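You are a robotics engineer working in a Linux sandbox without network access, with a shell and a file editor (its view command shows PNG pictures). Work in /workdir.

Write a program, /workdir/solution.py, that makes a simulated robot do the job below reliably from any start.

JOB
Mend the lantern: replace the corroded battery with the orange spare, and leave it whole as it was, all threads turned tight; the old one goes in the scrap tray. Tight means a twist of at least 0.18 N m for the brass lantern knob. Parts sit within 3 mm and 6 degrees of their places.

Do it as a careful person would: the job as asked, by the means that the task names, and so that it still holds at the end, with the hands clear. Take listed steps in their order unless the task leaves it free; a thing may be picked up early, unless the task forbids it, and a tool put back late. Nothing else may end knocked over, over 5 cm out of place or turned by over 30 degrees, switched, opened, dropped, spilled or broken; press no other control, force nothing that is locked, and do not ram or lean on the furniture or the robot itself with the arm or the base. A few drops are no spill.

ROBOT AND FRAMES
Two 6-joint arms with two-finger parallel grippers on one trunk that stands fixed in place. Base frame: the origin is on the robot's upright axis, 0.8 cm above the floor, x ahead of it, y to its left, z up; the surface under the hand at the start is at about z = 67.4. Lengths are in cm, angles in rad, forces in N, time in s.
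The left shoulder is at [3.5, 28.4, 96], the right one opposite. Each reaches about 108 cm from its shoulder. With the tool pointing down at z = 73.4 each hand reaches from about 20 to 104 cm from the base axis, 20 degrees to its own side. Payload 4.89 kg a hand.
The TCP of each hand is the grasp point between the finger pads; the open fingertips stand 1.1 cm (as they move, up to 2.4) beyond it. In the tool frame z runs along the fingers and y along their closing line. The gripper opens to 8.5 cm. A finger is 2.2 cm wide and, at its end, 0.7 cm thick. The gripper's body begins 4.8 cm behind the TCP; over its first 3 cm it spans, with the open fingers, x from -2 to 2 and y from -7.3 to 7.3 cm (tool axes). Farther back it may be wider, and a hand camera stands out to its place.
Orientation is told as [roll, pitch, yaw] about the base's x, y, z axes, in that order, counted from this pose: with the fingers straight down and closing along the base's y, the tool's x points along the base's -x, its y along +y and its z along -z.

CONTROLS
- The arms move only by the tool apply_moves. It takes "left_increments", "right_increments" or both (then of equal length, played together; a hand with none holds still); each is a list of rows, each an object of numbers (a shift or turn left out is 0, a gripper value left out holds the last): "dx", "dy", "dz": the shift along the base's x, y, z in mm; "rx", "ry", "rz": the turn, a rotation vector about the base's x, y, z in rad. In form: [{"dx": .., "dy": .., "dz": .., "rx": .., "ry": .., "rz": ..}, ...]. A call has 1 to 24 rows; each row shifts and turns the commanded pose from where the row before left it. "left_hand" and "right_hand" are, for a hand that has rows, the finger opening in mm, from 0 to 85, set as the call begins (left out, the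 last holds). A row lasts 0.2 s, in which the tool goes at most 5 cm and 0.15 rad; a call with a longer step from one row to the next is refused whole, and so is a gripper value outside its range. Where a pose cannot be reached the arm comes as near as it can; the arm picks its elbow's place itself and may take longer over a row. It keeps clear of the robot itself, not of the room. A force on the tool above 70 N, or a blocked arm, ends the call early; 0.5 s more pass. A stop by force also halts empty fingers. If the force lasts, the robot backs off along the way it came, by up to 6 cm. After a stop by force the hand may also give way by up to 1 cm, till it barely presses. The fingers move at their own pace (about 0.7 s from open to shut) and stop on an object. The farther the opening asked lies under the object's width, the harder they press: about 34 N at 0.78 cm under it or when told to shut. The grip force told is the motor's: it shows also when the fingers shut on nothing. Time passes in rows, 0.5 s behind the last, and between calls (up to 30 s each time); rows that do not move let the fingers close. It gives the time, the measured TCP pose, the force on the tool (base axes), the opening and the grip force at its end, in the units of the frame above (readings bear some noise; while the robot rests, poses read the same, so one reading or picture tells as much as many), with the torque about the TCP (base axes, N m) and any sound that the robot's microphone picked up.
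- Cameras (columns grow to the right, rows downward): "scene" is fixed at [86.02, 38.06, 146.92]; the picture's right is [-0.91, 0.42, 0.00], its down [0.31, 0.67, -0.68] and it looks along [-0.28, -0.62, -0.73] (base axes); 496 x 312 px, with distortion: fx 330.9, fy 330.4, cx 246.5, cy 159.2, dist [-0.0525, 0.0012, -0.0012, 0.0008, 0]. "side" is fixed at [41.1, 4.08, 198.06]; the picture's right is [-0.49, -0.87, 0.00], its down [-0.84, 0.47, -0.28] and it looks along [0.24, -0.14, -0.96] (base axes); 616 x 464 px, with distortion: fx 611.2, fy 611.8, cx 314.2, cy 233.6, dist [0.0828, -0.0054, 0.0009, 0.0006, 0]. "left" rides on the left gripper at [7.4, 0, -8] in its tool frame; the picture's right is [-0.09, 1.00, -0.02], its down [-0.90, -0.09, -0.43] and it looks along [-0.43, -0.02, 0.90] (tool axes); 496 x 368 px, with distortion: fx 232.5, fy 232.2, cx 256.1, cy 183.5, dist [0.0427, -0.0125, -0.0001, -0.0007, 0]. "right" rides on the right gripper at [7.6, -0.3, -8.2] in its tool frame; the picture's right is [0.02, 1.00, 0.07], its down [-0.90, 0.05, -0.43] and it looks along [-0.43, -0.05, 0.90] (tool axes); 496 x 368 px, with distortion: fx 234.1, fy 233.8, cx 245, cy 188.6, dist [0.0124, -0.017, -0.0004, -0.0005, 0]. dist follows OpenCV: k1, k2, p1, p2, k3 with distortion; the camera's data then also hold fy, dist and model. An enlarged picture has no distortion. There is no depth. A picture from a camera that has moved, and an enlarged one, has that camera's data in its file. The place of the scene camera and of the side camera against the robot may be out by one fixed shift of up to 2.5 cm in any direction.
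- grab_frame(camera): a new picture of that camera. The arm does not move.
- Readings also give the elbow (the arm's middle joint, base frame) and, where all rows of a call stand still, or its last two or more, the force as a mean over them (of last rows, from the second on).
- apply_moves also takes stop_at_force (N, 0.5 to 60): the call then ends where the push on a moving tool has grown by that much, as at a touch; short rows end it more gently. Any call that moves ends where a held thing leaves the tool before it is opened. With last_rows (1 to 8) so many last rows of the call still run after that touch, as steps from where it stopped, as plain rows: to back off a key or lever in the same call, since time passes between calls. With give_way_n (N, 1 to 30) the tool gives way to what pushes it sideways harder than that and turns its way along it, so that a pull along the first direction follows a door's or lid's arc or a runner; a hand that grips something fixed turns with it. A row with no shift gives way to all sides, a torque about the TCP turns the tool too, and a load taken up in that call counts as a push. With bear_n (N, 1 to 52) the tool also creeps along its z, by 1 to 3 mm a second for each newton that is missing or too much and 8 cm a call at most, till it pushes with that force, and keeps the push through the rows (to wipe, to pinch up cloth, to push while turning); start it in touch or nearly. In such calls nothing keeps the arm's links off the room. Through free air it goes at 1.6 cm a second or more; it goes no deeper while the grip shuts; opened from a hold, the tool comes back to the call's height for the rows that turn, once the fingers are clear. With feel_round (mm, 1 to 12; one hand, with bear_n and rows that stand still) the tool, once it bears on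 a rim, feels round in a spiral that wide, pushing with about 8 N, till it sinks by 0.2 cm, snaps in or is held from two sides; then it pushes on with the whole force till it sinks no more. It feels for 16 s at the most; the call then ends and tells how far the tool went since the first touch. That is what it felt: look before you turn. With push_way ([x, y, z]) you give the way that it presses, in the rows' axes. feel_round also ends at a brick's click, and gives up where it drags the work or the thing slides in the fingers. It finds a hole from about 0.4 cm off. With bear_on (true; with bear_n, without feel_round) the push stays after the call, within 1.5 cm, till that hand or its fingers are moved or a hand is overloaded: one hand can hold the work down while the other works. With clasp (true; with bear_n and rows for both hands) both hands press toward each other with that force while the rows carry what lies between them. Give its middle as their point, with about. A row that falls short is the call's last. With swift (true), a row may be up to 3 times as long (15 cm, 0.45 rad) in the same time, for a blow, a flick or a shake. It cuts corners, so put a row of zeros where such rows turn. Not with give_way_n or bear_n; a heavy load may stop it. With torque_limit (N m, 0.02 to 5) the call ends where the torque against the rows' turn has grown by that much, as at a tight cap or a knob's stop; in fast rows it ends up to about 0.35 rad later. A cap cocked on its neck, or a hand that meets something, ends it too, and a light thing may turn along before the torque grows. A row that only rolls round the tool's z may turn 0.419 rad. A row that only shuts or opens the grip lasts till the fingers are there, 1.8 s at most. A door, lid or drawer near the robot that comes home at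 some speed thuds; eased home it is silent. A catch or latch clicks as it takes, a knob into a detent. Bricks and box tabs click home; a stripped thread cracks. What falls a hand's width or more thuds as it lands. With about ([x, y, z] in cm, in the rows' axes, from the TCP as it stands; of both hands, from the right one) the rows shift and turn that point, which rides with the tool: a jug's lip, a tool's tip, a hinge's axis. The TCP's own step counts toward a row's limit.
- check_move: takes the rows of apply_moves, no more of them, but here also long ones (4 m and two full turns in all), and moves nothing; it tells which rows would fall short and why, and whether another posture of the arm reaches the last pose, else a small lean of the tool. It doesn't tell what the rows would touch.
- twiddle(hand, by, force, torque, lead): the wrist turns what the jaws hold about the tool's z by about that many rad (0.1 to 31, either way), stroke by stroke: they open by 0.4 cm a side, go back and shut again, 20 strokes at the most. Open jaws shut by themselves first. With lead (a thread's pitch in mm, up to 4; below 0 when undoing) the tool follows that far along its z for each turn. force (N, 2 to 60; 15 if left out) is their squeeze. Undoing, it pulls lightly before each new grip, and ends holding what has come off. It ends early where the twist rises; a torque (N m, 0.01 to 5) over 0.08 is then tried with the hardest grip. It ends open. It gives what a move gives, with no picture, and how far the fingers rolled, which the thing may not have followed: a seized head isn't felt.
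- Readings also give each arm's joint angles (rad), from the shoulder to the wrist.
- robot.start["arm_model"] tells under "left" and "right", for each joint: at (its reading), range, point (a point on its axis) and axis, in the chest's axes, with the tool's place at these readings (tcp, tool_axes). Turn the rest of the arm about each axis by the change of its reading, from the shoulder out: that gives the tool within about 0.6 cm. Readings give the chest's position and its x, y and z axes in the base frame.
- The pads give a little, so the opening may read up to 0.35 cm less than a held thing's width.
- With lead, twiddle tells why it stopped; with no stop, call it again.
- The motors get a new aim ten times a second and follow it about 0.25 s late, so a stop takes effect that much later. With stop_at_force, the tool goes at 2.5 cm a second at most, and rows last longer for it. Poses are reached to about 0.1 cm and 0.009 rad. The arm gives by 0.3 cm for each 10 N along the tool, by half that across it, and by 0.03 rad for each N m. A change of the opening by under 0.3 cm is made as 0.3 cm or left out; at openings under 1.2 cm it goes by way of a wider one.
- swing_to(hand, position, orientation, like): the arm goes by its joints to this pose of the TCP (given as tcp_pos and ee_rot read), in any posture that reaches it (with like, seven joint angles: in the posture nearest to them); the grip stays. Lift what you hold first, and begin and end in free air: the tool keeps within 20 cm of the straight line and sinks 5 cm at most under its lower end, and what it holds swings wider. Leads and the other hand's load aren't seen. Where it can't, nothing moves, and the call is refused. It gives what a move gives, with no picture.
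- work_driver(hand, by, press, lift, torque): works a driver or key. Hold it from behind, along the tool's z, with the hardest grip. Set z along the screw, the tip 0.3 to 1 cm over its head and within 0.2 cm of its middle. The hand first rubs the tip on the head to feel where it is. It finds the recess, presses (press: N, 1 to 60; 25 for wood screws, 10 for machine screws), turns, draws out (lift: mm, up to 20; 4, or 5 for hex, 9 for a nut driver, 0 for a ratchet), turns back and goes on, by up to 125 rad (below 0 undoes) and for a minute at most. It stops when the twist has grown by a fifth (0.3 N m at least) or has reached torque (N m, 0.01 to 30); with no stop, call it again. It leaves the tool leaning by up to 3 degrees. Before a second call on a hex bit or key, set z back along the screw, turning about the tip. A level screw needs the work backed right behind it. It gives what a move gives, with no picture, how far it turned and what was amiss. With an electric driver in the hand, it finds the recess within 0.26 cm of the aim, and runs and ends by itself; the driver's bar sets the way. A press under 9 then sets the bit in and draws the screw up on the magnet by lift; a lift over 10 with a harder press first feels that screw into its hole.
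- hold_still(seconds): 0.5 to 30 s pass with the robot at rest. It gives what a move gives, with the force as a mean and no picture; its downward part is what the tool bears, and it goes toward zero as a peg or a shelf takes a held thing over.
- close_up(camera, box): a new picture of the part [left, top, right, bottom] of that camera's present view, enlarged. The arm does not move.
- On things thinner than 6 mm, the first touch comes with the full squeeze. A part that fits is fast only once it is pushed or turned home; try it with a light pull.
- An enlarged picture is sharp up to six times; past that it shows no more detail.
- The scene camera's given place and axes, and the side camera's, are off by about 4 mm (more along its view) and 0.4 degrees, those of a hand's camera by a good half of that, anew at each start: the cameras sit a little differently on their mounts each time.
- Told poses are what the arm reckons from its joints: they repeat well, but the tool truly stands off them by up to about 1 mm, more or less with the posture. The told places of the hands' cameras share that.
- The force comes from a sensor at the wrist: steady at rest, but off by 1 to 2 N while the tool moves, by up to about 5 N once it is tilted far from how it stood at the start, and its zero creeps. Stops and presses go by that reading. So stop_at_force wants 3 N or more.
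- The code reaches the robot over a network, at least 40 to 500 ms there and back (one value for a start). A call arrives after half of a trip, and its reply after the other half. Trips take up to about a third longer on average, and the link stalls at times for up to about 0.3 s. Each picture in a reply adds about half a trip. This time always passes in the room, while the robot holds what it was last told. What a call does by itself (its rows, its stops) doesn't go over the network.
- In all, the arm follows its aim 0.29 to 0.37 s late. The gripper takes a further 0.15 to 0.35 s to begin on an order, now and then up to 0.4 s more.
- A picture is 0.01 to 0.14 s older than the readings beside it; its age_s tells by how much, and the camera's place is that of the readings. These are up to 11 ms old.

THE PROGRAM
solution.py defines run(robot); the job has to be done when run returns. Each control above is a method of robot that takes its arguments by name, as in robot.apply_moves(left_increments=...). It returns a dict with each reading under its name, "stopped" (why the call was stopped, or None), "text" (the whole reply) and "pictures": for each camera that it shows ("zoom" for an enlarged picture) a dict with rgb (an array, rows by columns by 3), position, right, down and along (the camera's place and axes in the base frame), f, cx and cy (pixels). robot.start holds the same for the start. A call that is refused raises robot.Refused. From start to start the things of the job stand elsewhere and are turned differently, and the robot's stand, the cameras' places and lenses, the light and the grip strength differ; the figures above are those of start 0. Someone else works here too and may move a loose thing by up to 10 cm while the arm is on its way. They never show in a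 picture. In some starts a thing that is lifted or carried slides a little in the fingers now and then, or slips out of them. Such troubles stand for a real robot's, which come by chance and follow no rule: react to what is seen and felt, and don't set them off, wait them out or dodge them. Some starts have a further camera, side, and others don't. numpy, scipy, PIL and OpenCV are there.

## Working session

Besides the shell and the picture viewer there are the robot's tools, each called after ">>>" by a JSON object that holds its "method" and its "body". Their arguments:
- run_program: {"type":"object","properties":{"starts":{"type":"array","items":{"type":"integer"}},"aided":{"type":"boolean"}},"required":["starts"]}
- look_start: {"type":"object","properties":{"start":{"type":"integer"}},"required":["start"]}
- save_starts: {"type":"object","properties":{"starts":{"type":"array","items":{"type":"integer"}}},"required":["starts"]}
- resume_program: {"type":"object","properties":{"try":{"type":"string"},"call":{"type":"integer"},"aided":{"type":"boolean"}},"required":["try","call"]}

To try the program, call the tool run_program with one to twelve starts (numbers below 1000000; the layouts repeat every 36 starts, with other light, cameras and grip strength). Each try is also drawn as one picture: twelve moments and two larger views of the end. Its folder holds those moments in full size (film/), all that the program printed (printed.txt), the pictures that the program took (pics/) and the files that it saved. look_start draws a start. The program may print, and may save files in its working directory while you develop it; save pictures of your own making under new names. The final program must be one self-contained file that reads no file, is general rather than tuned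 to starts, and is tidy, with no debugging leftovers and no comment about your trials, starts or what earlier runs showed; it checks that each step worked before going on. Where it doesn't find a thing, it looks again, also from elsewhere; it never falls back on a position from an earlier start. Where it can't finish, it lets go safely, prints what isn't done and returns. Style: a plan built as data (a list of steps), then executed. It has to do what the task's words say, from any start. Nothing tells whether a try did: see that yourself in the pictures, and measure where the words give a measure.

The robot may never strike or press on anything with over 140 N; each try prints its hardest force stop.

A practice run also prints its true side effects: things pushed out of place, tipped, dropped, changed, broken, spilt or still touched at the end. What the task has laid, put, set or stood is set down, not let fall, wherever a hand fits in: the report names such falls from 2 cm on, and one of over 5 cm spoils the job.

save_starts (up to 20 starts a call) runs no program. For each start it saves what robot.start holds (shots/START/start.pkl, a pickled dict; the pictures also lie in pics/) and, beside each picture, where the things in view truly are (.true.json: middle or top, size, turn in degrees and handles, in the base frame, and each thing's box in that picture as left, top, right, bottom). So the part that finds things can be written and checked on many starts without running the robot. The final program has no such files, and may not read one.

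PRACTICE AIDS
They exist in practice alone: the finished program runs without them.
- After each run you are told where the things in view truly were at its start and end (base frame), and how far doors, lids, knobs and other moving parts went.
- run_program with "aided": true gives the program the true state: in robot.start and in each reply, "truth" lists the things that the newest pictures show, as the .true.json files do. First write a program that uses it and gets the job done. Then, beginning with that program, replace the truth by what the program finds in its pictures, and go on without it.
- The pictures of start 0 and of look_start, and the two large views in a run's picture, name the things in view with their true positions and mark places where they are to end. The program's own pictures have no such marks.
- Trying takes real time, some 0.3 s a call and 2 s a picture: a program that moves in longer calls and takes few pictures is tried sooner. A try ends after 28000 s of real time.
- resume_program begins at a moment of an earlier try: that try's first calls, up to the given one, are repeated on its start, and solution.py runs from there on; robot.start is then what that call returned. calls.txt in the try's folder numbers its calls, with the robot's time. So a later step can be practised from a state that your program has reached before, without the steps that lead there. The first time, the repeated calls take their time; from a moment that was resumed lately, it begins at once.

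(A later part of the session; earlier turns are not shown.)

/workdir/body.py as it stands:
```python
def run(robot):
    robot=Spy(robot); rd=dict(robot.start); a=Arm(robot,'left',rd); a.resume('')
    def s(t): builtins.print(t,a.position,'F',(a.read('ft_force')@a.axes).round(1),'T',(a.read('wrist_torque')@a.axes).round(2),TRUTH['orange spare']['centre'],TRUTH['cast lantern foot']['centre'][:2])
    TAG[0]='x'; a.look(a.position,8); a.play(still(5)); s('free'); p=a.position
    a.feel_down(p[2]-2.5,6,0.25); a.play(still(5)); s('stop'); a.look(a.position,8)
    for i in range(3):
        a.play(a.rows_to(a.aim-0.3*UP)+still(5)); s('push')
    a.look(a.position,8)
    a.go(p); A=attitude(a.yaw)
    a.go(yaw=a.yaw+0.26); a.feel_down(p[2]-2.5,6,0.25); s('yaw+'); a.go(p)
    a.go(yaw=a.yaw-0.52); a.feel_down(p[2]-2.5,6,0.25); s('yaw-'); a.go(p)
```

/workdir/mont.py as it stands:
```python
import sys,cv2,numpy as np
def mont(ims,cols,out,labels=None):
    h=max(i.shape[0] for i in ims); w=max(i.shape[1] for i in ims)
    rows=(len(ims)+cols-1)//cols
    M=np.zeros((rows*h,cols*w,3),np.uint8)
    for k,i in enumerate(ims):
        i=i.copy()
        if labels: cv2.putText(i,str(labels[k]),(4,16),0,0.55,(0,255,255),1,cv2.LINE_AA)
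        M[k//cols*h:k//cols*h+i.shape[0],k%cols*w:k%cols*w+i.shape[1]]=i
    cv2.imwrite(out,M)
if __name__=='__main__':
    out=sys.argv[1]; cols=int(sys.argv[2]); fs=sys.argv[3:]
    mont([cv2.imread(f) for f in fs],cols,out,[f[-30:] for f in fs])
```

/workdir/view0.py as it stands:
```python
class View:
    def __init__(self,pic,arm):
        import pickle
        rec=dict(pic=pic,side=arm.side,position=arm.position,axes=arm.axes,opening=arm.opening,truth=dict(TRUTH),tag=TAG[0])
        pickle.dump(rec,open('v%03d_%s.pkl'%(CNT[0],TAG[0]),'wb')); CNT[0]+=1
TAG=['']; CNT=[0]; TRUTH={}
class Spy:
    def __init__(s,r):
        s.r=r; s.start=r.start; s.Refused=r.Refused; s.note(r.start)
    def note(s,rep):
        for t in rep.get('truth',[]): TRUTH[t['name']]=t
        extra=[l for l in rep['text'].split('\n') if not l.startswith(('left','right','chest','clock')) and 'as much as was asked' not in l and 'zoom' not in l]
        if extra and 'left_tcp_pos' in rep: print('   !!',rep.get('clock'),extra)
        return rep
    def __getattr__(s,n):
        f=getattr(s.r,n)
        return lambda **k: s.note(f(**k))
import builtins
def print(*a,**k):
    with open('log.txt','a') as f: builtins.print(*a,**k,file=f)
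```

>>> {"method": "resume_program", "body": {"try": "runs/010_start3", "call": 144, "aided": true}}

```text
start 3: the program crashed; ended at 230 s after 0 calls; force stops 0; side effects: gl cell is still touched; picture: runs/011_start3/film.png
truly, at the start (base frame, cm): cast lantern foot middle [79.9, 34.5, 72.9], turned -77.0 degrees; clear lantern globe middle [79.9, 34.5, 72.3], turned -77.0 degrees; solar lantern hood middle [79.9, 34.5, 75.8], turned -77.0 degrees; orange spare middle [78.5, 49.1, 71.2], turned -29.0 degrees; brass lantern knob middle [79.9, 34.5, 77.7], turned -77.0 degrees; corroded battery middle [79.6, 35.7, 72.5], turned -77.0 degrees; scrap top [91.6, 6.6, 68.2], turned -68.0 degrees; scrap tray middle [91.6, 6.6, 68.9], turned -68.0 degrees; spare cell holder middle [76.7, 51.5, 69.0], turned -95.0 degrees
truly, at the end (base frame, cm): cast lantern foot middle [79.7, 34.6, 72.9], turned -71.0 degrees; clear lantern globe middle [90.6, 20.2, 71.0], turned -70.0 degrees; solar lantern hood middle [89.8, 29.4, 68.8], turned -12.0 degrees; orange spare middle [79.2, 35.7, 74.6], turned -96.0 degrees; brass lantern knob middle [83.0, 24.1, 68.7], turned -12.0 degrees; corroded battery middle [91.6, 6.6, 68.9], turned -84.0 degrees; scrap top [91.6, 6.6, 68.2], turned -68.0 degrees; spare cell holder middle [76.7, 51.5, 69.0], turned -95.0 degrees; blank sheet middle [104.0, 28.0, 67.9], its own corners [[95.1, 36.4, 67.9], [100.0, 16.6, 67.9], [112.9, 19.7, 67.9], [108.0, 39.5, 67.9]], 100% lying open; circuit drawing middle [104.1, 27.5, 67.9], its own corners [[95.5, 36.1, 67.9], [99.8, 16.2, 67.9], [112.7, 18.9, 68.0], [108.4, 38.9, 67.9]], 100% lying open; scrap tray middle [91.6, 6.6, 68.9], turned -68.0 degrees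; solar transmitter board middle [109.8, 45.7, 68.5], turned -73.0 degrees; light meter middle [90.8, 68.2, 69.4], turned -84.0 degrees; copper pickup ring middle [113.7, 36.6, 68.4], turned to -0.0 degrees (shut -20.0, open 20.0); tile-mounted pulse motor middle [117.0, 30.4, 70.7], turned -79.0 degrees; black plastic cover middle [111.6, 58.1, 68.8], turned 119.0 degrees
truly, parts that move: copper pickup ring turns from -20 (shut) to 20 (open) degrees: -0 at the start, -0 to -0 on the way, -0 at the end; tachometer button slides from 0 (shut) to 2 (open) mm: -0 at the start, -0 to -0 on the way, -0 at the end; tester jaw slides from 8 (shut) to 0 (open) mm: 0 at the start, 0 to 0 on the way, 0 at the end
Traceback (most recent call last):
  File "solution.py", line 226, in run
    robot=Spy(robot); rd=dict(robot.start); a=Arm(robot,'left',rd); a.resume('')
                                              ~~~^^^^^^^^^^^^^^^^^
  File "solution.py", line 59, in __init__
    self.lens = robot.start["pictures"][side]
                ~~~~~~~~~~~~~~~~~~~~~~~^^^^^^
KeyError: 'left'
```

```bash
cd /workdir && cat > mkstart.py <<'E'
import sys,pickle,numpy as np
d=pickle.load(open(sys.argv[1],'rb')); d=dict(d); d.pop('text',None); d.pop('truth',None)
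d['pictures']={h:{k:(v.tolist() if isinstance(v,np.ndarray) else v) for k,v in d['pictures'][h].items() if k!='rgb'} for h in('left','right')}
print('START0=',repr(d))
print('''for p in START0["pictures"].values():
    for k in ("position","right","down","along"): p[k]=np.array(p[k])
    p["rgb"]=np.zeros((368,496,3),np.uint8)''')
E
sed -i "s/robot=Spy(robot); rd=dict(robot.start); a=Arm(robot,'left',rd); a.resume('')/robot=Spy(robot); now=robot.start; robot.start=START0; rd=dict(START0); a=Arm(robot,'left',rd); rd.update(now); a.resume('')/" body.py
(cat core.py view0.py; python3 mkstart.py shots/3/start.pkl; cat body.py) > solution.py
```

```text
(no output)
```

>>> {"method": "resume_program", "body": {"try": "runs/010_start3", "call": 144, "aided": true}}

```text
start 3: the program ran to its end; ended at 253 s after 16 calls; force stops 0; side effects: gl cell is still touched; picture: runs/012_start3/film.png
truly, at the start (base frame, cm): cast lantern foot middle [79.9, 34.5, 72.9], turned -77.0 degrees; clear lantern globe middle [79.9, 34.5, 72.3], turned -77.0 degrees; solar lantern hood middle [79.9, 34.5, 75.8], turned -77.0 degrees; orange spare middle [78.5, 49.1, 71.2], turned -29.0 degrees; brass lantern knob middle [79.9, 34.5, 77.7], turned -77.0 degrees; corroded battery middle [79.6, 35.7, 72.5], turned -77.0 degrees; scrap top [91.6, 6.6, 68.2], turned -68.0 degrees; scrap tray middle [91.6, 6.6, 68.9], turned -68.0 degrees; spare cell holder middle [76.7, 51.5, 69.0], turned -95.0 degrees
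truly, at the end (base frame, cm): cast lantern foot middle [79.7, 34.5, 72.9], turned -70.0 degrees; clear lantern globe middle [90.6, 20.2, 71.0], turned -70.0 degrees; solar lantern hood middle [89.8, 29.4, 68.8], turned -12.0 degrees; orange spare middle [79.2, 35.7, 74.6], turned -111.0 degrees; brass lantern knob middle [83.0, 24.1, 68.7], turned -12.0 degrees; corroded battery middle [91.6, 6.6, 68.9], turned -84.0 degrees; scrap top [91.6, 6.6, 68.2], turned -68.0 degrees; spare cell holder middle [76.7, 51.5, 69.0], turned -95.0 degrees; blank sheet middle [104.0, 28.0, 67.9], its own corners [[95.1, 36.4, 67.9], [100.0, 16.6, 67.9], [112.9, 19.7, 67.9], [108.0, 39.5, 67.9]], 100% lying open; circuit drawing middle [104.1, 27.5, 67.9], its own corners [[95.5, 36.1, 67.9], [99.8, 16.2, 67.9], [112.7, 18.9, 68.0], [108.4, 38.9, 67.9]], 100% lying open; scrap tray middle [91.6, 6.6, 68.9], turned -68.0 degrees; copper pickup ring middle [113.7, 36.6, 68.4], turned to -0.0 degrees (shut -20.0, open 20.0); tile-mounted pulse motor middle [117.0, 30.4, 70.7], turned -79.0 degrees; black plastic cover middle [111.6, 58.1, 68.8], turned 119.0 degrees; white rotor middle [118.3, 27.2, 70.4], turned -92.0 degrees; tachometer button middle [109.4, 6.2, 70.6], slid to -0.0 (shut 0.0, open 0.2)
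truly, parts that move: copper pickup ring turns from -20 (shut) to 20 (open) degrees: -0 at the start, -0 to -0 on the way, -0 at the end; tachometer button slides from 0 (shut) to 2 (open) mm: -0 at the start, -0 to -0 on the way, -0 at the end
free [79.29 35.71 76.95] F [-0.1  0.2 -0.5] T [ 0.03  0.   -0.02] [79.2, 35.7, 74.6] [79.7, 34.6]
stop [79.32 35.77 76.27] F [0.3 0.1 0.6] T [ 0.03 -0.04  0.  ] [79.3, 35.7, 73.9] [79.7, 34.6]
push [79.27 35.75 75.98] F [ 0.1  0.  -0.1] T [-0.   -0.02 -0.01] [79.2, 35.7, 73.6] [79.7, 34.5]
push [79.28 35.72 75.69] F [ 0.   0.4 -0.1] T [ 0.07 -0.   -0.01] [79.2, 35.7, 73.3] [79.7, 34.5]
push [79.27 35.71 75.38] F [-0.1  0.3 -0.7] T [ 0.04  0.01 -0.01] [79.2, 35.7, 73.0] [79.7, 34.5]
yaw+ [79.25 35.73 74.91] F [ 0.1  0.2 -1.3] T [ 0.01 -0.04 -0.01] [79.3, 35.7, 72.5] [79.7, 34.5]
yaw- [79.31 35.76 74.91] F [ 0.2  0.4 -1.6] T [ 0.02 -0.06 -0.01] [79.2, 35.7, 72.5] [79.7, 34.5]
```

```bash
cd /workdir && ls && cat core.py
```

```text
aided.py
body.py
core.py
lib0.py
mkstart.py
mont.py
pics
reach.py
runs
shots
solution.py
start0
summ.py
sv.py
v
view0.py
"""Mends the lantern: swaps its corroded battery for the orange spare and closes it up again.

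Lengths are in cm, angles in rad, forces in N and torques in N m, in the base frame.
A tool's attitude is a yaw about the upright and a lean about the fingers' closing line.
"""
from dataclasses import dataclass, field

import cv2
import numpy as np
from scipy import ndimage
from scipy.optimize import least_squares
from scipy.spatial.transform import Rotation

UP = np.array([0.0, 0.0, 1.0])
WIDE_OPEN = 8.5
ROLL_LIMIT = 2.85


class Trouble(Exception):
    """A step did not work."""


def attitude(yaw, lean=0.0):
    """The tool's axes as columns; a positive lean swings the fingers away from the camera's side."""
    return Rotation.from_euler("yz", [-lean, yaw]).as_matrix() @ np.diag([-1.0, 1.0, -1.0])


def heading(angle):
    return np.array([np.cos(angle), np.sin(angle), 0.0])


def wrap(angle):
    return (angle + np.pi) % (2 * np.pi) - np.pi


def at_height(point, z):
    return np.array([point[0], point[1], z], float)


def apart(a, b):
    """Distance in plan."""
    return np.linalg.norm(np.asarray(a)[..., :2] - np.asarray(b)[..., :2], axis=-1)


def tip_reach(opening):
    """How far the fingertips stand beyond the TCP: they swing on links 5.7 cm long."""
    return np.sqrt(5.7 ** 2 - (opening / 2 - 0.65) ** 2) - 3.3


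# ---------------------------------------------------------------- arms

class Arm:
    """One arm with its gripper and camera. It keeps track of the pose last commanded."""

    def __init__(self, robot, side, readings):
        self.robot, self.side, self.readings = robot, side, readings
        self.aim, self.aim_axes = self.position, self.axes
        self.yaw, self.lean = self.read("ee_rot")[2], 0.0
        self.lens = robot.start["pictures"][side]
        self.mount = (self.lens["position"] - self.position) @ self.axes
        self.mount_axes = self.axes.T @ np.column_stack([self.lens[k] for k in ("right", "down", "along")])
        self.mount_error = np.zeros(6)
        model = robot.start["arm_model"][side]
        joints, pivots = np.array(model["point"]), np.array(model["axis"])
        self.base = np.array(robot.start["chest position"]) + joints[0] @ np.array(robot.start["chest axes"])
        self.span = sum(np.linalg.norm(np.cross(joints[a] - joints[b], pivots[1])) for a, b in ((3, 1), (4, 3)))
        self.side_offset = (joints[5] - joints[0]) @ pivots[1]
        self.wrist_link = abs((joints[6] - joints[5]) @ pivots[5])
        self.tool_length = abs((model["tcp"] - joints[5]) @ pivots[6])

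    def read(self, name):
        return np.array(self.readings[f"{self.side}_{name}"], float)

    @property
    def position(self):
        return self.read("tcp_pos")

    @property
    def axes(self):
        return Rotation.from_euler("xyz", self.read("ee_rot")).as_matrix() @ attitude(0.0)

    @property
    def opening(self):
        return float(self.read("gripper_width"))

    @property
    def push(self):
        """The upward force on the tool."""
        return self.read("ft_force")[2]

    @property
    def twist(self):
        """The torque on the tool about the upright: positive while it tightens."""
        return self.read("wrist_torque")[2]

    def bearing(self, point):
        """The direction of the arm's plane with the wrist over this point."""
        x, y = (point - self.base)[:2]
        return np.arctan2(y, x) - np.arcsin(self.side_offset / np.hypot(x, y))

    def slack(self, point, yaw=None, lean=0.0):
        """How much farther the arm could stretch in this pose; negative when it is out of reach."""
        axes = attitude(self.bearing(point) if yaw is None else yaw, lean)
        wrist = point - self.tool_length * axes[:, 2]
        bearing = self.bearing(wrist)
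        across = heading(bearing + np.pi / 2)
        link = np.cross(axes[:, 2], across)
        link /= np.linalg.norm(link)
        roll = np.arctan2(-link @ axes[:, 1], -link @ axes[:, 0])
        if yaw is not None and (abs(roll) > ROLL_LIMIT + 0.05 or abs(yaw - bearing - roll) > 1.5):
            return -99.0
        return self.span - np.linalg.norm(wrist - self.side_offset * across - self.wrist_link * link - self.base)

    def rows_to(self, point=None, yaw=None, lean=None, pace=4.0, turn_pace=0.4):
        """Rows that lead straight from the commanded pose to a new one, which becomes the commanded pose."""
        start = np.r_[self.aim, self.yaw, self.lean]
        goal = np.r_[self.aim if point is None else point,
                     self.yaw if yaw is None else yaw, self.lean if lean is None else lean]
        way = goal - start
        rows = []
        if not np.allclose(self.aim_axes, attitude(self.yaw, self.lean)):
            turn = Rotation.from_matrix(attitude(self.yaw, self.lean) @ self.aim_axes.T).as_rotvec()
            count = int(np.linalg.norm(turn) / 0.14) + 1
            rows = [np.r_[0.0, 0.0, 0.0, turn / count]] * count
            self.aim_axes = attitude(self.yaw, self.lean)
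        if way[:3].any() or start[4] or goal[4]:
            turn_pace = min(turn_pace, 0.14)
        count = int(max(np.linalg.norm(way[:3]) / pace, np.linalg.norm(way[3:]) / turn_pace)) + 1
        for pose in np.linspace(start, goal, count + 1)[1:]:
            axes = attitude(*pose[3:])
            rows.append(np.r_[10 * way[:3] / count, Rotation.from_matrix(axes @ self.aim_axes.T).as_rotvec()])
            self.aim_axes = axes
        self.aim, self.yaw, self.lean = goal[:3], goal[3], goal[4]
        return rows

    def play(self, rows, opening=None, **stops):
        """Sets the fingers, then runs the rows. Tells whether one of the stops asked for ended them."""
        if opening is not None:
            rows = still(1) + rows
        for first in range(0, len(rows), 24):
            call = {f"{self.side}_increments": [dict(zip(("dx", "dy", "dz", "rx", "ry", "rz"), map(float, row)))
                                                for row in rows[first:first + 24]]}
            if opening is not None and first == 0:
                call[f"{self.side}_hand"] = float(10 * np.clip(opening, 0.0, WIDE_OPEN))
            reply = self.robot.apply_moves(**call, **stops)
            self.readings.update(reply)
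            if reply["stopped"]:
                self.resume(reply["stopped"])
                if not stops:
                    raise Trouble(f"the {self.side} arm was stopped: {reply['stopped']}")
                return True
        return False

    def resume(self, why):
        """Takes up the commanded pose where a stop has left it."""
        if "on the row's line" in why:
            self.aim = at_height(self.aim, self.position[2])
            return
        self.aim, self.aim_axes = self.position, self.axes
        _, pitch, yaw = self.read("ee_rot")
        model = self.robot.start["arm_model"][self.side]
        rolled = self.bearing(self.aim) + self.read("joint angles")[6] * np.sign(model["axis"][6][2])
        self.yaw = rolled + wrap(yaw - rolled)
        self.lean = -pitch if abs(pitch) > 0.03 else 0.0

    def go(self, point=None, yaw=None, lean=None, opening=None, pace=4.0):
        self.play(self.rows_to(point, yaw, lean, pace), opening)
        if np.linalg.norm(self.position - self.aim) > 1.5:
            self.resume("fell short")
            raise Trouble(f"the {self.side} arm fell short of its aim")

    def trim(self, lever=np.zeros(3), within=0.05):
        """Takes up the joints' play, till the point `lever` of the tool is over its commanded place."""
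        for _ in range(4):
            miss = self.aim + self.aim_axes @ lever - self.position - self.axes @ lever
            if np.hypot(*miss[:2]) < within:
                return
            self.play([np.r_[8 * miss, 0.0, 0.0, 0.0]])

    def grip(self, opening):
        self.play([], opening)

    def feel_down(self, z, force=4.0, pace=0.2):
        """Sinks to the height z at most. Tells whether it touched something on the way."""
        return self.play(self.rows_to(at_height(self.aim, z), pace=pace), stop_at_force=force)

    def shoot(self, box):
        reply = self.robot.close_up(camera=self.side, box=[int(round(edge)) for edge in box])
        return View(reply["pictures"]["zoom"], self)

    def look(self, point, size):
        """An enlarged picture, `size` high at the point, as nearly centred on it as the camera allows."""
        x, y, depth = ((point - self.position) @ self.axes - self.mount) @ self.mount_axes
        frame = np.array(self.lens["rgb"].shape[1::-1], float)
        half = frame / 2 * np.clip(size * self.lens["f"] / depth / frame[1], 1 / 6, 1.0)
        middle = np.array([x, y]) * self.lens["f"] / depth + [self.lens["cx"], self.lens["cy"]]
        middle = np.clip(middle, half, frame - half)
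        return self.shoot(np.r_[middle - half, middle + half])


def still(count):
    return [np.zeros(6)] * count
```

```bash
cd /workdir && cat view0.py aided.py && cat sv.py mkstart.py body.py summ.py
```

```text
class View:
    def __init__(self,pic,arm):
        import pickle
        rec=dict(pic=pic,side=arm.side,position=arm.position,axes=arm.axes,opening=arm.opening,truth=dict(TRUTH),tag=TAG[0])
        pickle.dump(rec,open('v%03d_%s.pkl'%(CNT[0],TAG[0]),'wb')); CNT[0]+=1
TAG=['']; CNT=[0]; TRUTH={}
class Spy:
    def __init__(s,r):
        s.r=r; s.start=r.start; s.Refused=r.Refused; s.note(r.start)
    def note(s,rep):
        for t in rep.get('truth',[]): TRUTH[t['name']]=t
        extra=[l for l in rep['text'].split('\n') if not l.startswith(('left','right','chest','clock')) and 'as much as was asked' not in l and 'zoom' not in l]
        if extra and 'left_tcp_pos' in rep: print('   !!',rep.get('clock'),extra)
        return rep
    def __getattr__(s,n):
        f=getattr(s.r,n)
        return lambda **k: s.note(f(**k))
import builtins
def print(*a,**k):
    with open('log.txt','a') as f: builtins.print(*a,**k,file=f)
N=dict(foot='cast lantern foot',knob='brass lantern knob',hood='solar lantern hood',globe='clear lantern globe',old='corroded battery',spare='orange spare')
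def base(n):
    t=TRUTH[N[n]]; return np.array([t['centre'][0],t['centre'][1],t['foot_top_z'][0]])
def hgt(n): return TRUTH[N[n]]['size'][2]
def wid(n): return TRUTH[N[n]]['size'][0]-0.06
def say(*names):
    print('   T',' | '.join('%s %s y%s t%s'%(n,TRUTH[N[n]]['centre'],TRUTH[N[n]]['yaw'],TRUTH[N[n]]['tilt']) for n in names))
def run(robot):
    import traceback
    try: run2(robot)
    except Exception: builtins.print(traceback.format_exc()[-500:])
def run2(robot):
    robot=Spy(robot); rd=dict(robot.start)
    arms={s:Arm(robot,s,rd) for s in ('left','right')}; L,R=arms['left'],arms['right']
    def look(a,tag,p,size): TAG[0]=tag; a.look(p,size)
    def rest(a): a.go(at_height(a.aim,max(a.aim[2],z0+17))); a.go(np.array([48,48 if a is L else -48,z0+30]),0.,0.)
    TAG[0]='survey'
    for a,ys in ((L,(12,29,46)),(R,(-5,-22,-39))):
        if a is L: R.go(np.array([60,-39,108.]),0,0.12)
        for y in ys:
            a.go(np.array([72,y,108.]),0.,0.12); a.shoot([98,0,398,222])
    z0=base('foot')[2]; k=hgt('foot')/11
    W=max(arms.values(),key=lambda a:a.slack(base('foot')+18*UP)); O=L if W is R else R
    print('W',W.side,W.slack(base('foot')+18*UP),'k',k); say('foot','spare')
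    rest(O)
    b=W.bearing(base('foot'))
    for dy,off,z in ((0,-5,21),(-2.1,0,17.5),(0,0,17.5),(1.6,6,18),(2.1,0,17.5)):
        c=base('foot'); W.go(c+off*heading(b+dy)+z*UP,b+dy,0.); look(W,'cal',c+6.5*UP,14)
    c=base('foot'); W.go(c+17.5*UP); W.go(yaw=b-2.8); W.go(c+(9.7*k+3)*UP); look(W,'cal',c+7.5*UP,13)
    W.go(c+(9.7*k+3.3)*UP,opening=3.3); W.feel_down(z0+9.7*k+1.5); top=W.position[2]-tip_reach(3.3); print('hood top',top,TRUTH[N['hood']]['foot_top_z'])
    zk=top+0.5+tip_reach(2.2); W.go(at_height(c,zk)); W.trim()
    W.play(still(3)); f0=W.push
    for i in range(12):
        z=zk+0.09*i; press=0.7 if i==0 else 0.3
        W.play(W.rows_to(at_height(c,z-press))+still(1)+W.rows_to(yaw=b+2.79),opening=0); p1=W.push; z1=W.position[2]; t1=W.twist
        W.play(W.rows_to(at_height(c,z1+0.25))+still(2)); print('undo',i,'press %.1f tw %.2f z %.2f pull %.1f dz %.2f'%(p1-f0,t1,z1-top,W.push-f0,W.position[2]-z1),TRUTH[N['foot']]['yaw'],TRUTH[N['hood']]['yaw'])
        if W.push-f0>-2.0:
            W.play(W.rows_to(at_height(c,z1+0.55))+still(2))
            if W.push-f0>-2.0: break
        W.go(at_height(c,z1)); W.play(W.rows_to(yaw=b-2.8)+W.rows_to(at_height(c,z+0.09)),opening=3.2)
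    say('foot','knob')
    H={}
    def inhand(a,n,tag):
        look(a,'hand_%s_%s'%(n,tag),a.position+a.axes@H['off']+hgt(n)*0.6*UP,{'knob':5,'hood':8,'globe':11}.get(n,7))
        t=TRUTH[N[n]]; print('  hand',n,tag,((t['centre']-a.position)@a.axes).round(2),'tilt',t['tilt'],'w',a.opening,'t',rd['clock'])
        if a.opening<wid(n)-0.3 or np.linalg.norm(t['centre']-a.position)>6:
            a.play(still(5),8.5); look(a,'lost',np.array(t['centre']),25); say(n,'foot'); raise Trouble('lost '+n)
    def tcp(a,B,yaw=None,lean=None): return B-attitude(a.yaw if yaw is None else yaw,a.lean if lean is None else lean)@H['off']
    H['off']=np.array([0,0,z1-(base('knob')[2]-0.55)])
    tray=np.array(TRUTH['scrap']['top']); used=[]
    u=(base('spare')-tray)*[1,1,0]; u/=np.linalg.norm(u); v=np.array([u[1],-u[0],0])
    def spot(arms_):
        best=None
        for s in np.arange(-30,30,1.):
            for t in np.arange(-2,9,1.):
                p=base('foot')+s*u+t*v
                m=min([apart(p,base('foot'))-11,apart(p,base('spare'))-11,apart(p,tray)-12]+[apart(p,q)-8.5 for q in used]+[a.slack(p+12*UP,a.bearing(p),l)-1.5 for a,l in arms_])
                sc=min(m,0)*10-apart(p,base('foot'))
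                if best is None or sc>best[0]: best=(sc,p)
        used.append(best[1]); return best[1]
    def clear_yaw(a,p,skip):
        best=None
        for yaw in a.bearing(p)+np.arange(-2.7,2.8,0.15):
            A=attitude(yaw); pts=[(p+A@np.array(q),r) for q,r in (((7.5,0,-8.5),3),((0,5.3,-6),2.3),((0,-5.3,-6),2.3),((0,4.5,-2),1.7),((0,-4.5,-2),1.7),((0,3.3,1.2),1.2),((0,-3.3,1.2),1.2))]
            m=3
            for n,r in (('foot',2.7),('knob',1.2),('hood',2.7),('globe',2.7),('spare',0.7)):
                if n==skip: continue
                for q,rr in pts: m=min(m,np.hypot(max(0,apart(q,base(n))-r),max(0,q[2]-base(n)[2]-hgt(n)))-rr)
            sc=m-0.2*abs(yaw-a.yaw)
            if best is None or sc>best[0]: best=(sc,yaw)
        return best[1]
    parked={}
    def park(a,n,p,yaw=None):
        inhand(a,n,'a')
        a.go(tcp(a,at_height(a.aim+a.aim_axes@H['off'],z0+(11*k+0.8 if n!='spare' else 8))),pace=1.2); inhand(a,n,'b')
        if yaw is None: yaw=clear_yaw(a,tcp(a,p),n)
        zz=(a.aim+a.aim_axes@H['off'])[2]
        a.play(a.rows_to(tcp(a,at_height(p,zz),yaw),yaw)+a.rows_to(tcp(a,p+1.0*UP))); inhand(a,n,'c')
        hit=a.feel_down(a.aim[2]-1.6,3.0,0.15); print('  set',n,hit,'%.2f'%((a.position+a.axes@H['off'])[2]-z0))
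        a.play(a.rows_to(a.aim+7*UP,pace=2),opening=wid(n)+1.4); a.grip(8.5); look(a,'table_%s_set'%n,p+hgt(n)/2*UP,12 if n=='globe' else 9); parked[n]=a.yaw; say(n,'foot')
    def pick(a,n,depth,yaw,lean=0.):
        a.go(at_height(a.aim,max(a.aim[2],z0+15)))
        for i in range(3):
            B=base(n); A=attitude(yaw,lean); g=B+(hgt(n)-depth+0.8)*UP-A[:,2]*(tip_reach(wid(n))-0.8)
            a.play(a.rows_to(at_height(g,max(z0+15,g[2]+7)),yaw,lean)+a.rows_to(g+7*UP),opening=8.5)
            onl=apart(B,base('foot'))<3
            look(a,'pick_%s_%s'%(n,'lantern' if onl else 'table'),base('foot')+5.5*UP if onl else B+hgt(n)/2*UP,14 if onl else 12 if n=='globe' else 9)
            if apart(B,base(n))<0.15: break
            print('MOVED',n,B,base(n))
        a.go(g+(depth+0.5)*UP,opening=wid(n)+(1.4 if wid(n)>2 else 1.0)); a.feel_down(g[2],5,0.5); a.trim(); a.grip(wid(n)-0.8)
        H['off']=(B-a.position)@a.axes
    def fit(a,n,seat,entry,yaw):
        inhand(a,n,'a')
        zz=z0+11*k+(3 if n=='knob' else 0.8)
        a.play(a.rows_to(tcp(a,at_height(a.aim+a.aim_axes@H['off'],zz)),pace=2)+a.rows_to(tcp(a,at_height(seat(),zz),yaw),yaw))
        look(a,'fit_%s'%n,base('foot')+4*UP,13); inhand(a,n,'b')
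        S=seat()
        if n in('globe','spare','knob'): a.go(tcp(a,S+(entry+0.6)*UP),pace=2); inhand(a,n,'c')
        for d in ((0,0),(.15,0),(-.15,0),(0,.15),(0,-.15)):
            a.go(tcp(a,S+[d[0],d[1],entry+0.5])); a.trim(H['off'])
            hit=a.feel_down(a.aim[2]-entry-1.1,6,0.25); e=(a.position+a.axes@H['off'])[2]-S[2]; print('  fit',n,hit,'%.2f'%e)
            if e<0.3: break
    def release(a,n):
        a.play(a.rows_to(at_height(a.aim,z0+17),pace=2),opening=wid(n)+1.0); a.grip(8.5); look(a,'done_'+n,base('foot')+5.5*UP,14); say(n,'foot')
    park(W,'knob',spot([(W,0)]))
    yh=b+0.7; pick(W,'hood',1.35*k,yh); park(W,'hood',spot([(W,0)]))
    pick(W,'globe',2.4,yh); park(W,'globe',spot([(W,0)]))
    def cell_yaw():
        ang=np.radians(TRUTH[N['foot']]['yaw']); y=b+wrap(ang-b)
        return y if abs(y-b)<2.8 else y-np.pi*np.sign(y-b)
    pick(W,'old',2.2,cell_yaw()); a=W
    def tray_pose(a):
        tray=np.array(TRUTH['scrap']['top']); best=None
        for yaw in a.bearing(tray)+np.arange(-3.1,3.11,0.1):
            B=tray-2*heading(yaw)+0.5*UP; p=tcp(a,B,yaw,-0.85); s=min(a.slack(p,yaw,-0.85),a.slack(p+12*UP,yaw,-0.85))
            sc=min(s,1.5)*10+min(apart(p+8*heading(yaw),base('foot')),16)+min(apart(p+6*heading(yaw),base('globe')),13)+abs(yaw-a.bearing(tray))
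            if best is None or sc>best[0]: best=(sc,s,p,yaw)
        return best[1:]
    if tray_pose(W)[0]<1:
        print('relay old'); park(W,'old',spot([(W,0),(O,0)])); used.pop(); rest(W); a=O; pick(O,'old',2.2,clear_yaw(O,base('old')+5*UP,'old'))
    inhand(a,'old','a'); a.go(at_height(a.aim,z0+16.5),pace=1.5); inhand(a,'old','b')
    if a is W: look(a,'empty',base('foot')+3*UP,12)
    s,p,yaw=tray_pose(a); print('tray slack',s,yaw)
    a.play(a.rows_to(a.aim-4*heading(a.bearing(a.aim))+3*UP)+a.rows_to(yaw=yaw)); a.go(at_height(p,z0+17),yaw,-0.85); look(a,'tray',tray,25)
    a.go(p+1.2*UP); print('  tray',a.feel_down(p[2]-1,3,0.15),a.position-p); a.play(still(2)+a.rows_to(at_height(a.aim,z0+18),pace=2),opening=3); look(a,'tray_done',tray,25); say('old')
    q=a.aim.copy()
    while a.slack(q)<3: q-=heading(a.bearing(q))
    a.go(q,lean=0.); a.go(yaw=a.bearing(q))
    if a is O: rest(O)
    if W.slack(base('spare')+16*UP)<1:
        S=max(arms.values(),key=lambda a:a.slack(base('spare')+12*UP)); lean=0.
        while S.slack(base('spare')+14*UP,S.bearing(base('spare')),lean)<1.5: lean+=0.1
        print('relay spare',S.side,lean)
        if S is not W: rest(W)
        pick(S,'spare',2.2,S.bearing(base('spare')) if lean else clear_yaw(S,base('spare')+5*UP,'spare'),lean); p=spot([(W,0),(S,lean)]); park(S,'spare',p,S.bearing(p) if lean else None)
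        if S is not W: rest(S)
    pick(W,'spare',2.2,clear_yaw(W,base('spare')+5*UP,'spare'))
    fit(W,'spare',lambda: base('foot')+2.6*k*UP-1.22*wid('foot')/8.94*heading(np.radians(TRUTH[N['foot']]['yaw'])),1.66*k,cell_yaw()); release(W,'spare')
    pick(W,'globe',2.4,parked['globe']); fit(W,'globe',lambda: base('foot')+1.4*k*UP,0.8*k,yh); release(W,'globe')
    pick(W,'hood',1.35*k,parked['hood']); fit(W,'hood',lambda: base('foot')+7.6*k*UP,3.4*k,yh); release(W,'hood')
    pick(W,'knob',hgt('knob')-0.5,parked['knob']); fit(W,'knob',lambda: base('foot')+10.25*k*UP,0.75*k,b+2.79)
    c=at_height(W.aim,z0); z=W.position[2]; W.play(still(3)); t0=W.twist
    for i in range(12):
        W.play(W.rows_to(at_height(c,z-0.4)),opening=0)
        hit=W.play(W.rows_to(yaw=b-2.8),torque_limit=0.09); z=W.position[2]
        print('do',i,hit,'yaw %.2f press %.1f tw %.2f z %.2f'%(W.yaw-b,W.push,W.twist,z-top),TRUTH[N['foot']]['yaw'],TRUTH[N['hood']]['yaw'],TRUTH[N['knob']]['tilt'])
        W.go(at_height(c,z)); z=max(z,zk); c=base('foot'); W.play(W.rows_to(yaw=b+2.79)+W.rows_to(at_height(c,z)),opening=3.2)
        if hit: break
    W.trim(); W.play(still(4)); t0=W.twist; f0=W.push
    W.play(W.rows_to(at_height(c,z-0.85),pace=0.3)+still(2),opening=0)
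    for i in range(14):
        dz=np.clip((27-(W.push-f0))*0.045,-0.2,0.6)
        W.play(W.rows_to(W.aim-dz*UP,pace=0.3)+W.rows_to(yaw=W.yaw-0.15)+still(3)); print('  tight tw %.2f push %.1f z %.2f aim %.2f'%(W.twist-t0,W.push,W.position[2]-top,W.aim[2]-top),W.read('ft_force')[:2],TRUTH[N['foot']]['yaw'],TRUTH[N['knob']]['yaw'])
        if W.twist-t0>0.29: break
    W.play(W.rows_to(at_height(c,W.position[2]),pace=0.3))
    W.play(still(1),3.2); W.go(at_height(c,z0+17),opening=8.5); look(W,'done_knob',base('foot')+6.5*UP,14); say('foot','hood','globe','knob','spare','old'); rest(W)
import sys,pickle,glob,cv2
from mont import mont
cols=int(sys.argv[1]); sc=float(sys.argv[2]); fs=sys.argv[3:]
mont([cv2.resize(pickle.load(open(f,'rb'))['pic']['rgb'][:,:,::-1],None,fx=sc,fy=sc,interpolation=cv2.INTER_AREA) for f in fs],cols,'v/a.png',[f.split('start')[1][:-4] for f in fs])
import sys,pickle,numpy as np
d=pickle.load(open(sys.argv[1],'rb')); d=dict(d); d.pop('text',None); d.pop('truth',None)
d['pictures']={h:{k:(v.tolist() if isinstance(v,np.ndarray) else v) for k,v in d['pictures'][h].items() if k!='rgb'} for h in('left','right')}
print('START0=',repr(d))
print('''for p in START0["pictures"].values():
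    for k in ("position","right","down","along"): p[k]=np.array(p[k])
    p["rgb"]=np.zeros((368,496,3),np.uint8)''')
def run(robot):
    robot=Spy(robot); now=robot.start; robot.start=START0; rd=dict(START0); a=Arm(robot,'left',rd); rd.update(now); a.resume('')
    def s(t): builtins.print(t,a.position,'F',(a.read('ft_force')@a.axes).round(1),'T',(a.read('wrist_torque')@a.axes).round(2),TRUTH['orange spare']['centre'],TRUTH['cast lantern foot']['centre'][:2])
    TAG[0]='x'; a.look(a.position,8); a.play(still(5)); s('free'); p=a.position
    a.feel_down(p[2]-2.5,6,0.25); a.play(still(5)); s('stop'); a.look(a.position,8)
    for i in range(3):
        a.play(a.rows_to(a.aim-0.3*UP)+still(5)); s('push')
    a.look(a.position,8)
    a.go(p); A=attitude(a.yaw)
    a.go(yaw=a.yaw+0.26); a.feel_down(p[2]-2.5,6,0.25); s('yaw+'); a.go(p)
    a.go(yaw=a.yaw-0.52); a.feel_down(p[2]-2.5,6,0.25); s('yaw-'); a.go(p)
import json,pickle,glob,sys,os
for s in sorted(int(x) for x in os.listdir('shots')):
    d=pickle.load(open(f'shots/{s}/start.pkl','rb'))
    T={}
    for f in glob.glob(f'shots/{s}/pics/*.true.json'):
        for t in json.load(open(f))['things']:
            if 'size' in t or t['name'] not in T: T[t['name']]=t
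    print('==',s,'side' in d['pictures'],d['left_tcp_pos'],d['right_tcp_pos'], 'scene',d['pictures']['scene']['position'], [n for n in T if n not in ('brass lantern knob','cast lantern foot','clear lantern globe','corroded battery','orange spare','scrap','scrap tray','solar lantern hood','spare cell holder')])
    for n in ('cast lantern foot','orange spare','spare cell holder','scrap tray'):
        t=T.get(n)
        if t: print('   ',n[-6:],t.get('centre',t.get('top')),t.get('size'),t.get('yaw'),end=';')
    print()
```

```bash
cd /workdir && ls runs/010_start5 && python3 sv.py 3 0.8 runs/010_start5/v00[0-5]*.pkl runs/010_start8/v00[0-5]*.pkl
```

```text
calls.txt
film
film.png
log.txt
pics
printed.txt
solution.py
v000_survey.pkl
v001_survey.pkl
v002_survey.pkl
v003_survey.pkl
v004_survey.pkl
v005_survey.pkl
v006_cal.pkl
v007_cal.pkl
v008_cal.pkl
v009_cal.pkl
v010_cal.pkl
v011_cal.pkl
v012_hand_knob_a.pkl
v013_hand_knob_b.pkl
v014_hand_knob_c.pkl
v015_table_knob_set.pkl
v016_pick_hood_lantern.pkl
v017_hand_hood_a.pkl
v018_hand_hood_b.pkl
v019_hand_hood_c.pkl
v020_table_hood_set.pkl
v021_pick_globe_lantern.pkl
v022_hand_globe_a.pkl
v023_hand_globe_b.pkl
v024_hand_globe_c.pkl
v025_table_globe_set.pkl
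v026_pick_old_lantern.pkl
v027_hand_old_a.pkl
v028_hand_old_b.pkl
v029_empty.pkl
v030_tray.pkl
v031_tray_done.pkl
v032_pick_spare_table.pkl
v033_hand_spare_a.pkl
v034_fit_spare.pkl
v035_hand_spare_b.pkl
v036_hand_spare_c.pkl
v037_done_spare.pkl
v038_pick_globe_table.pkl
v039_hand_globe_a.pkl
v040_fit_globe.pkl
v041_hand_globe_b.pkl
v042_hand_globe_c.pkl
v043_done_globe.pkl
v044_pick_hood_table.pkl
v045_hand_hood_a.pkl
v046_fit_hood.pkl
v047_hand_hood_b.pkl
v048_done_hood.pkl
v049_pick_knob_table.pkl
v050_hand_knob_a.pkl
v051_fit_knob.pkl
v052_hand_knob_b.pkl
v053_hand_knob_c.pkl
v054_done_knob.pkl
```

View /workdir/v/a.png

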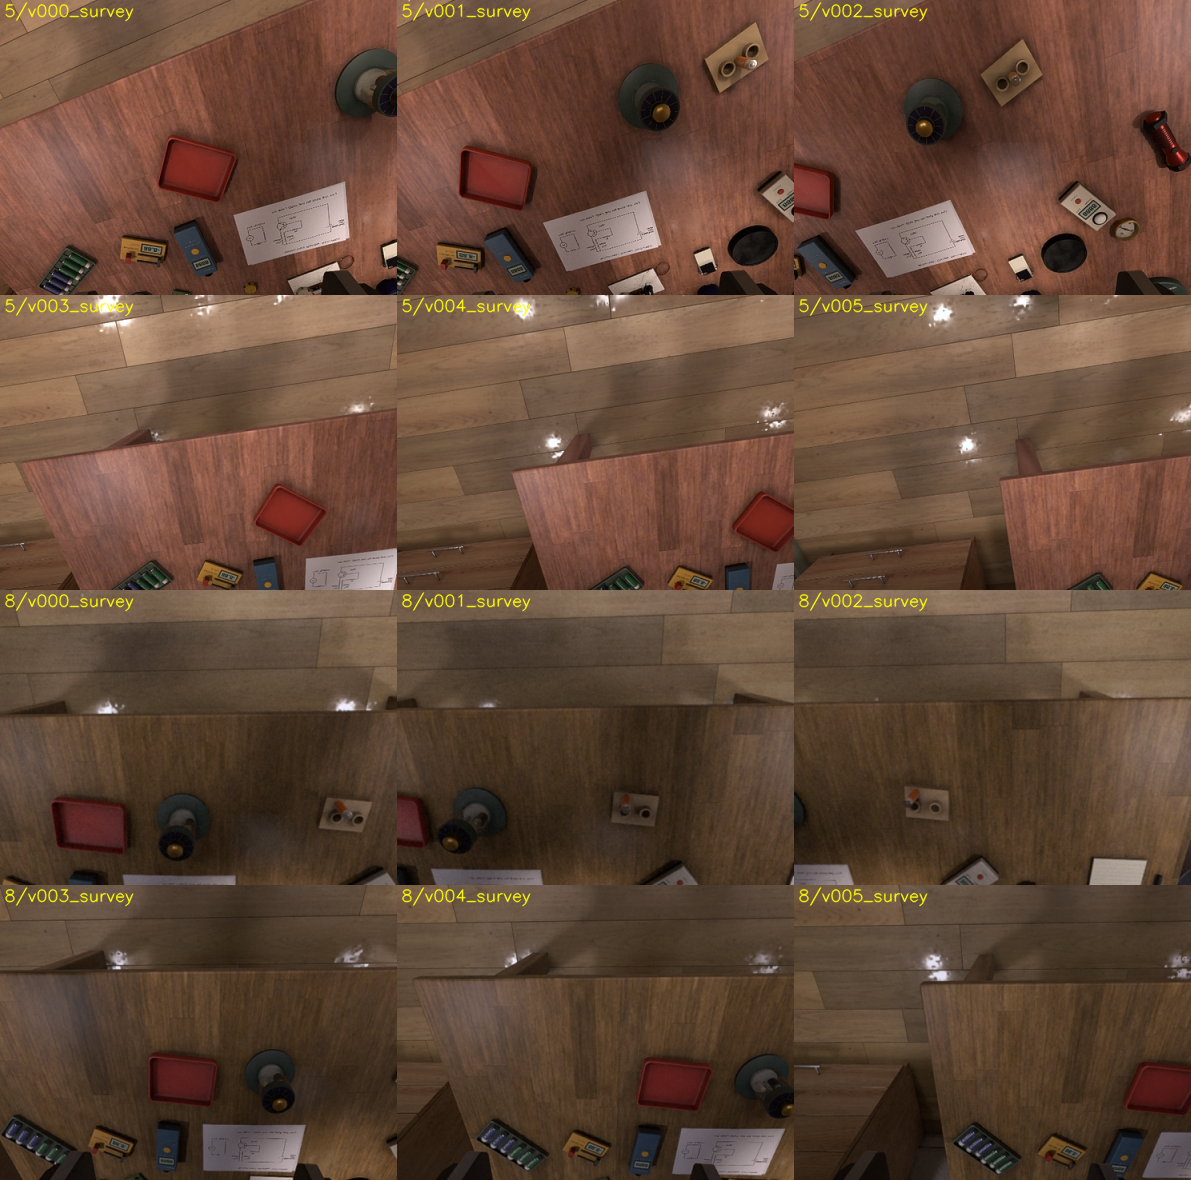

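```bash
cd /workdir && python3 sv.py 4 0.8 runs/010_start5/v00[6-9]*.pkl runs/010_start5/v01*.pkl runs/010_start5/v02[01]*.pkl
```

```text
(no output)
```

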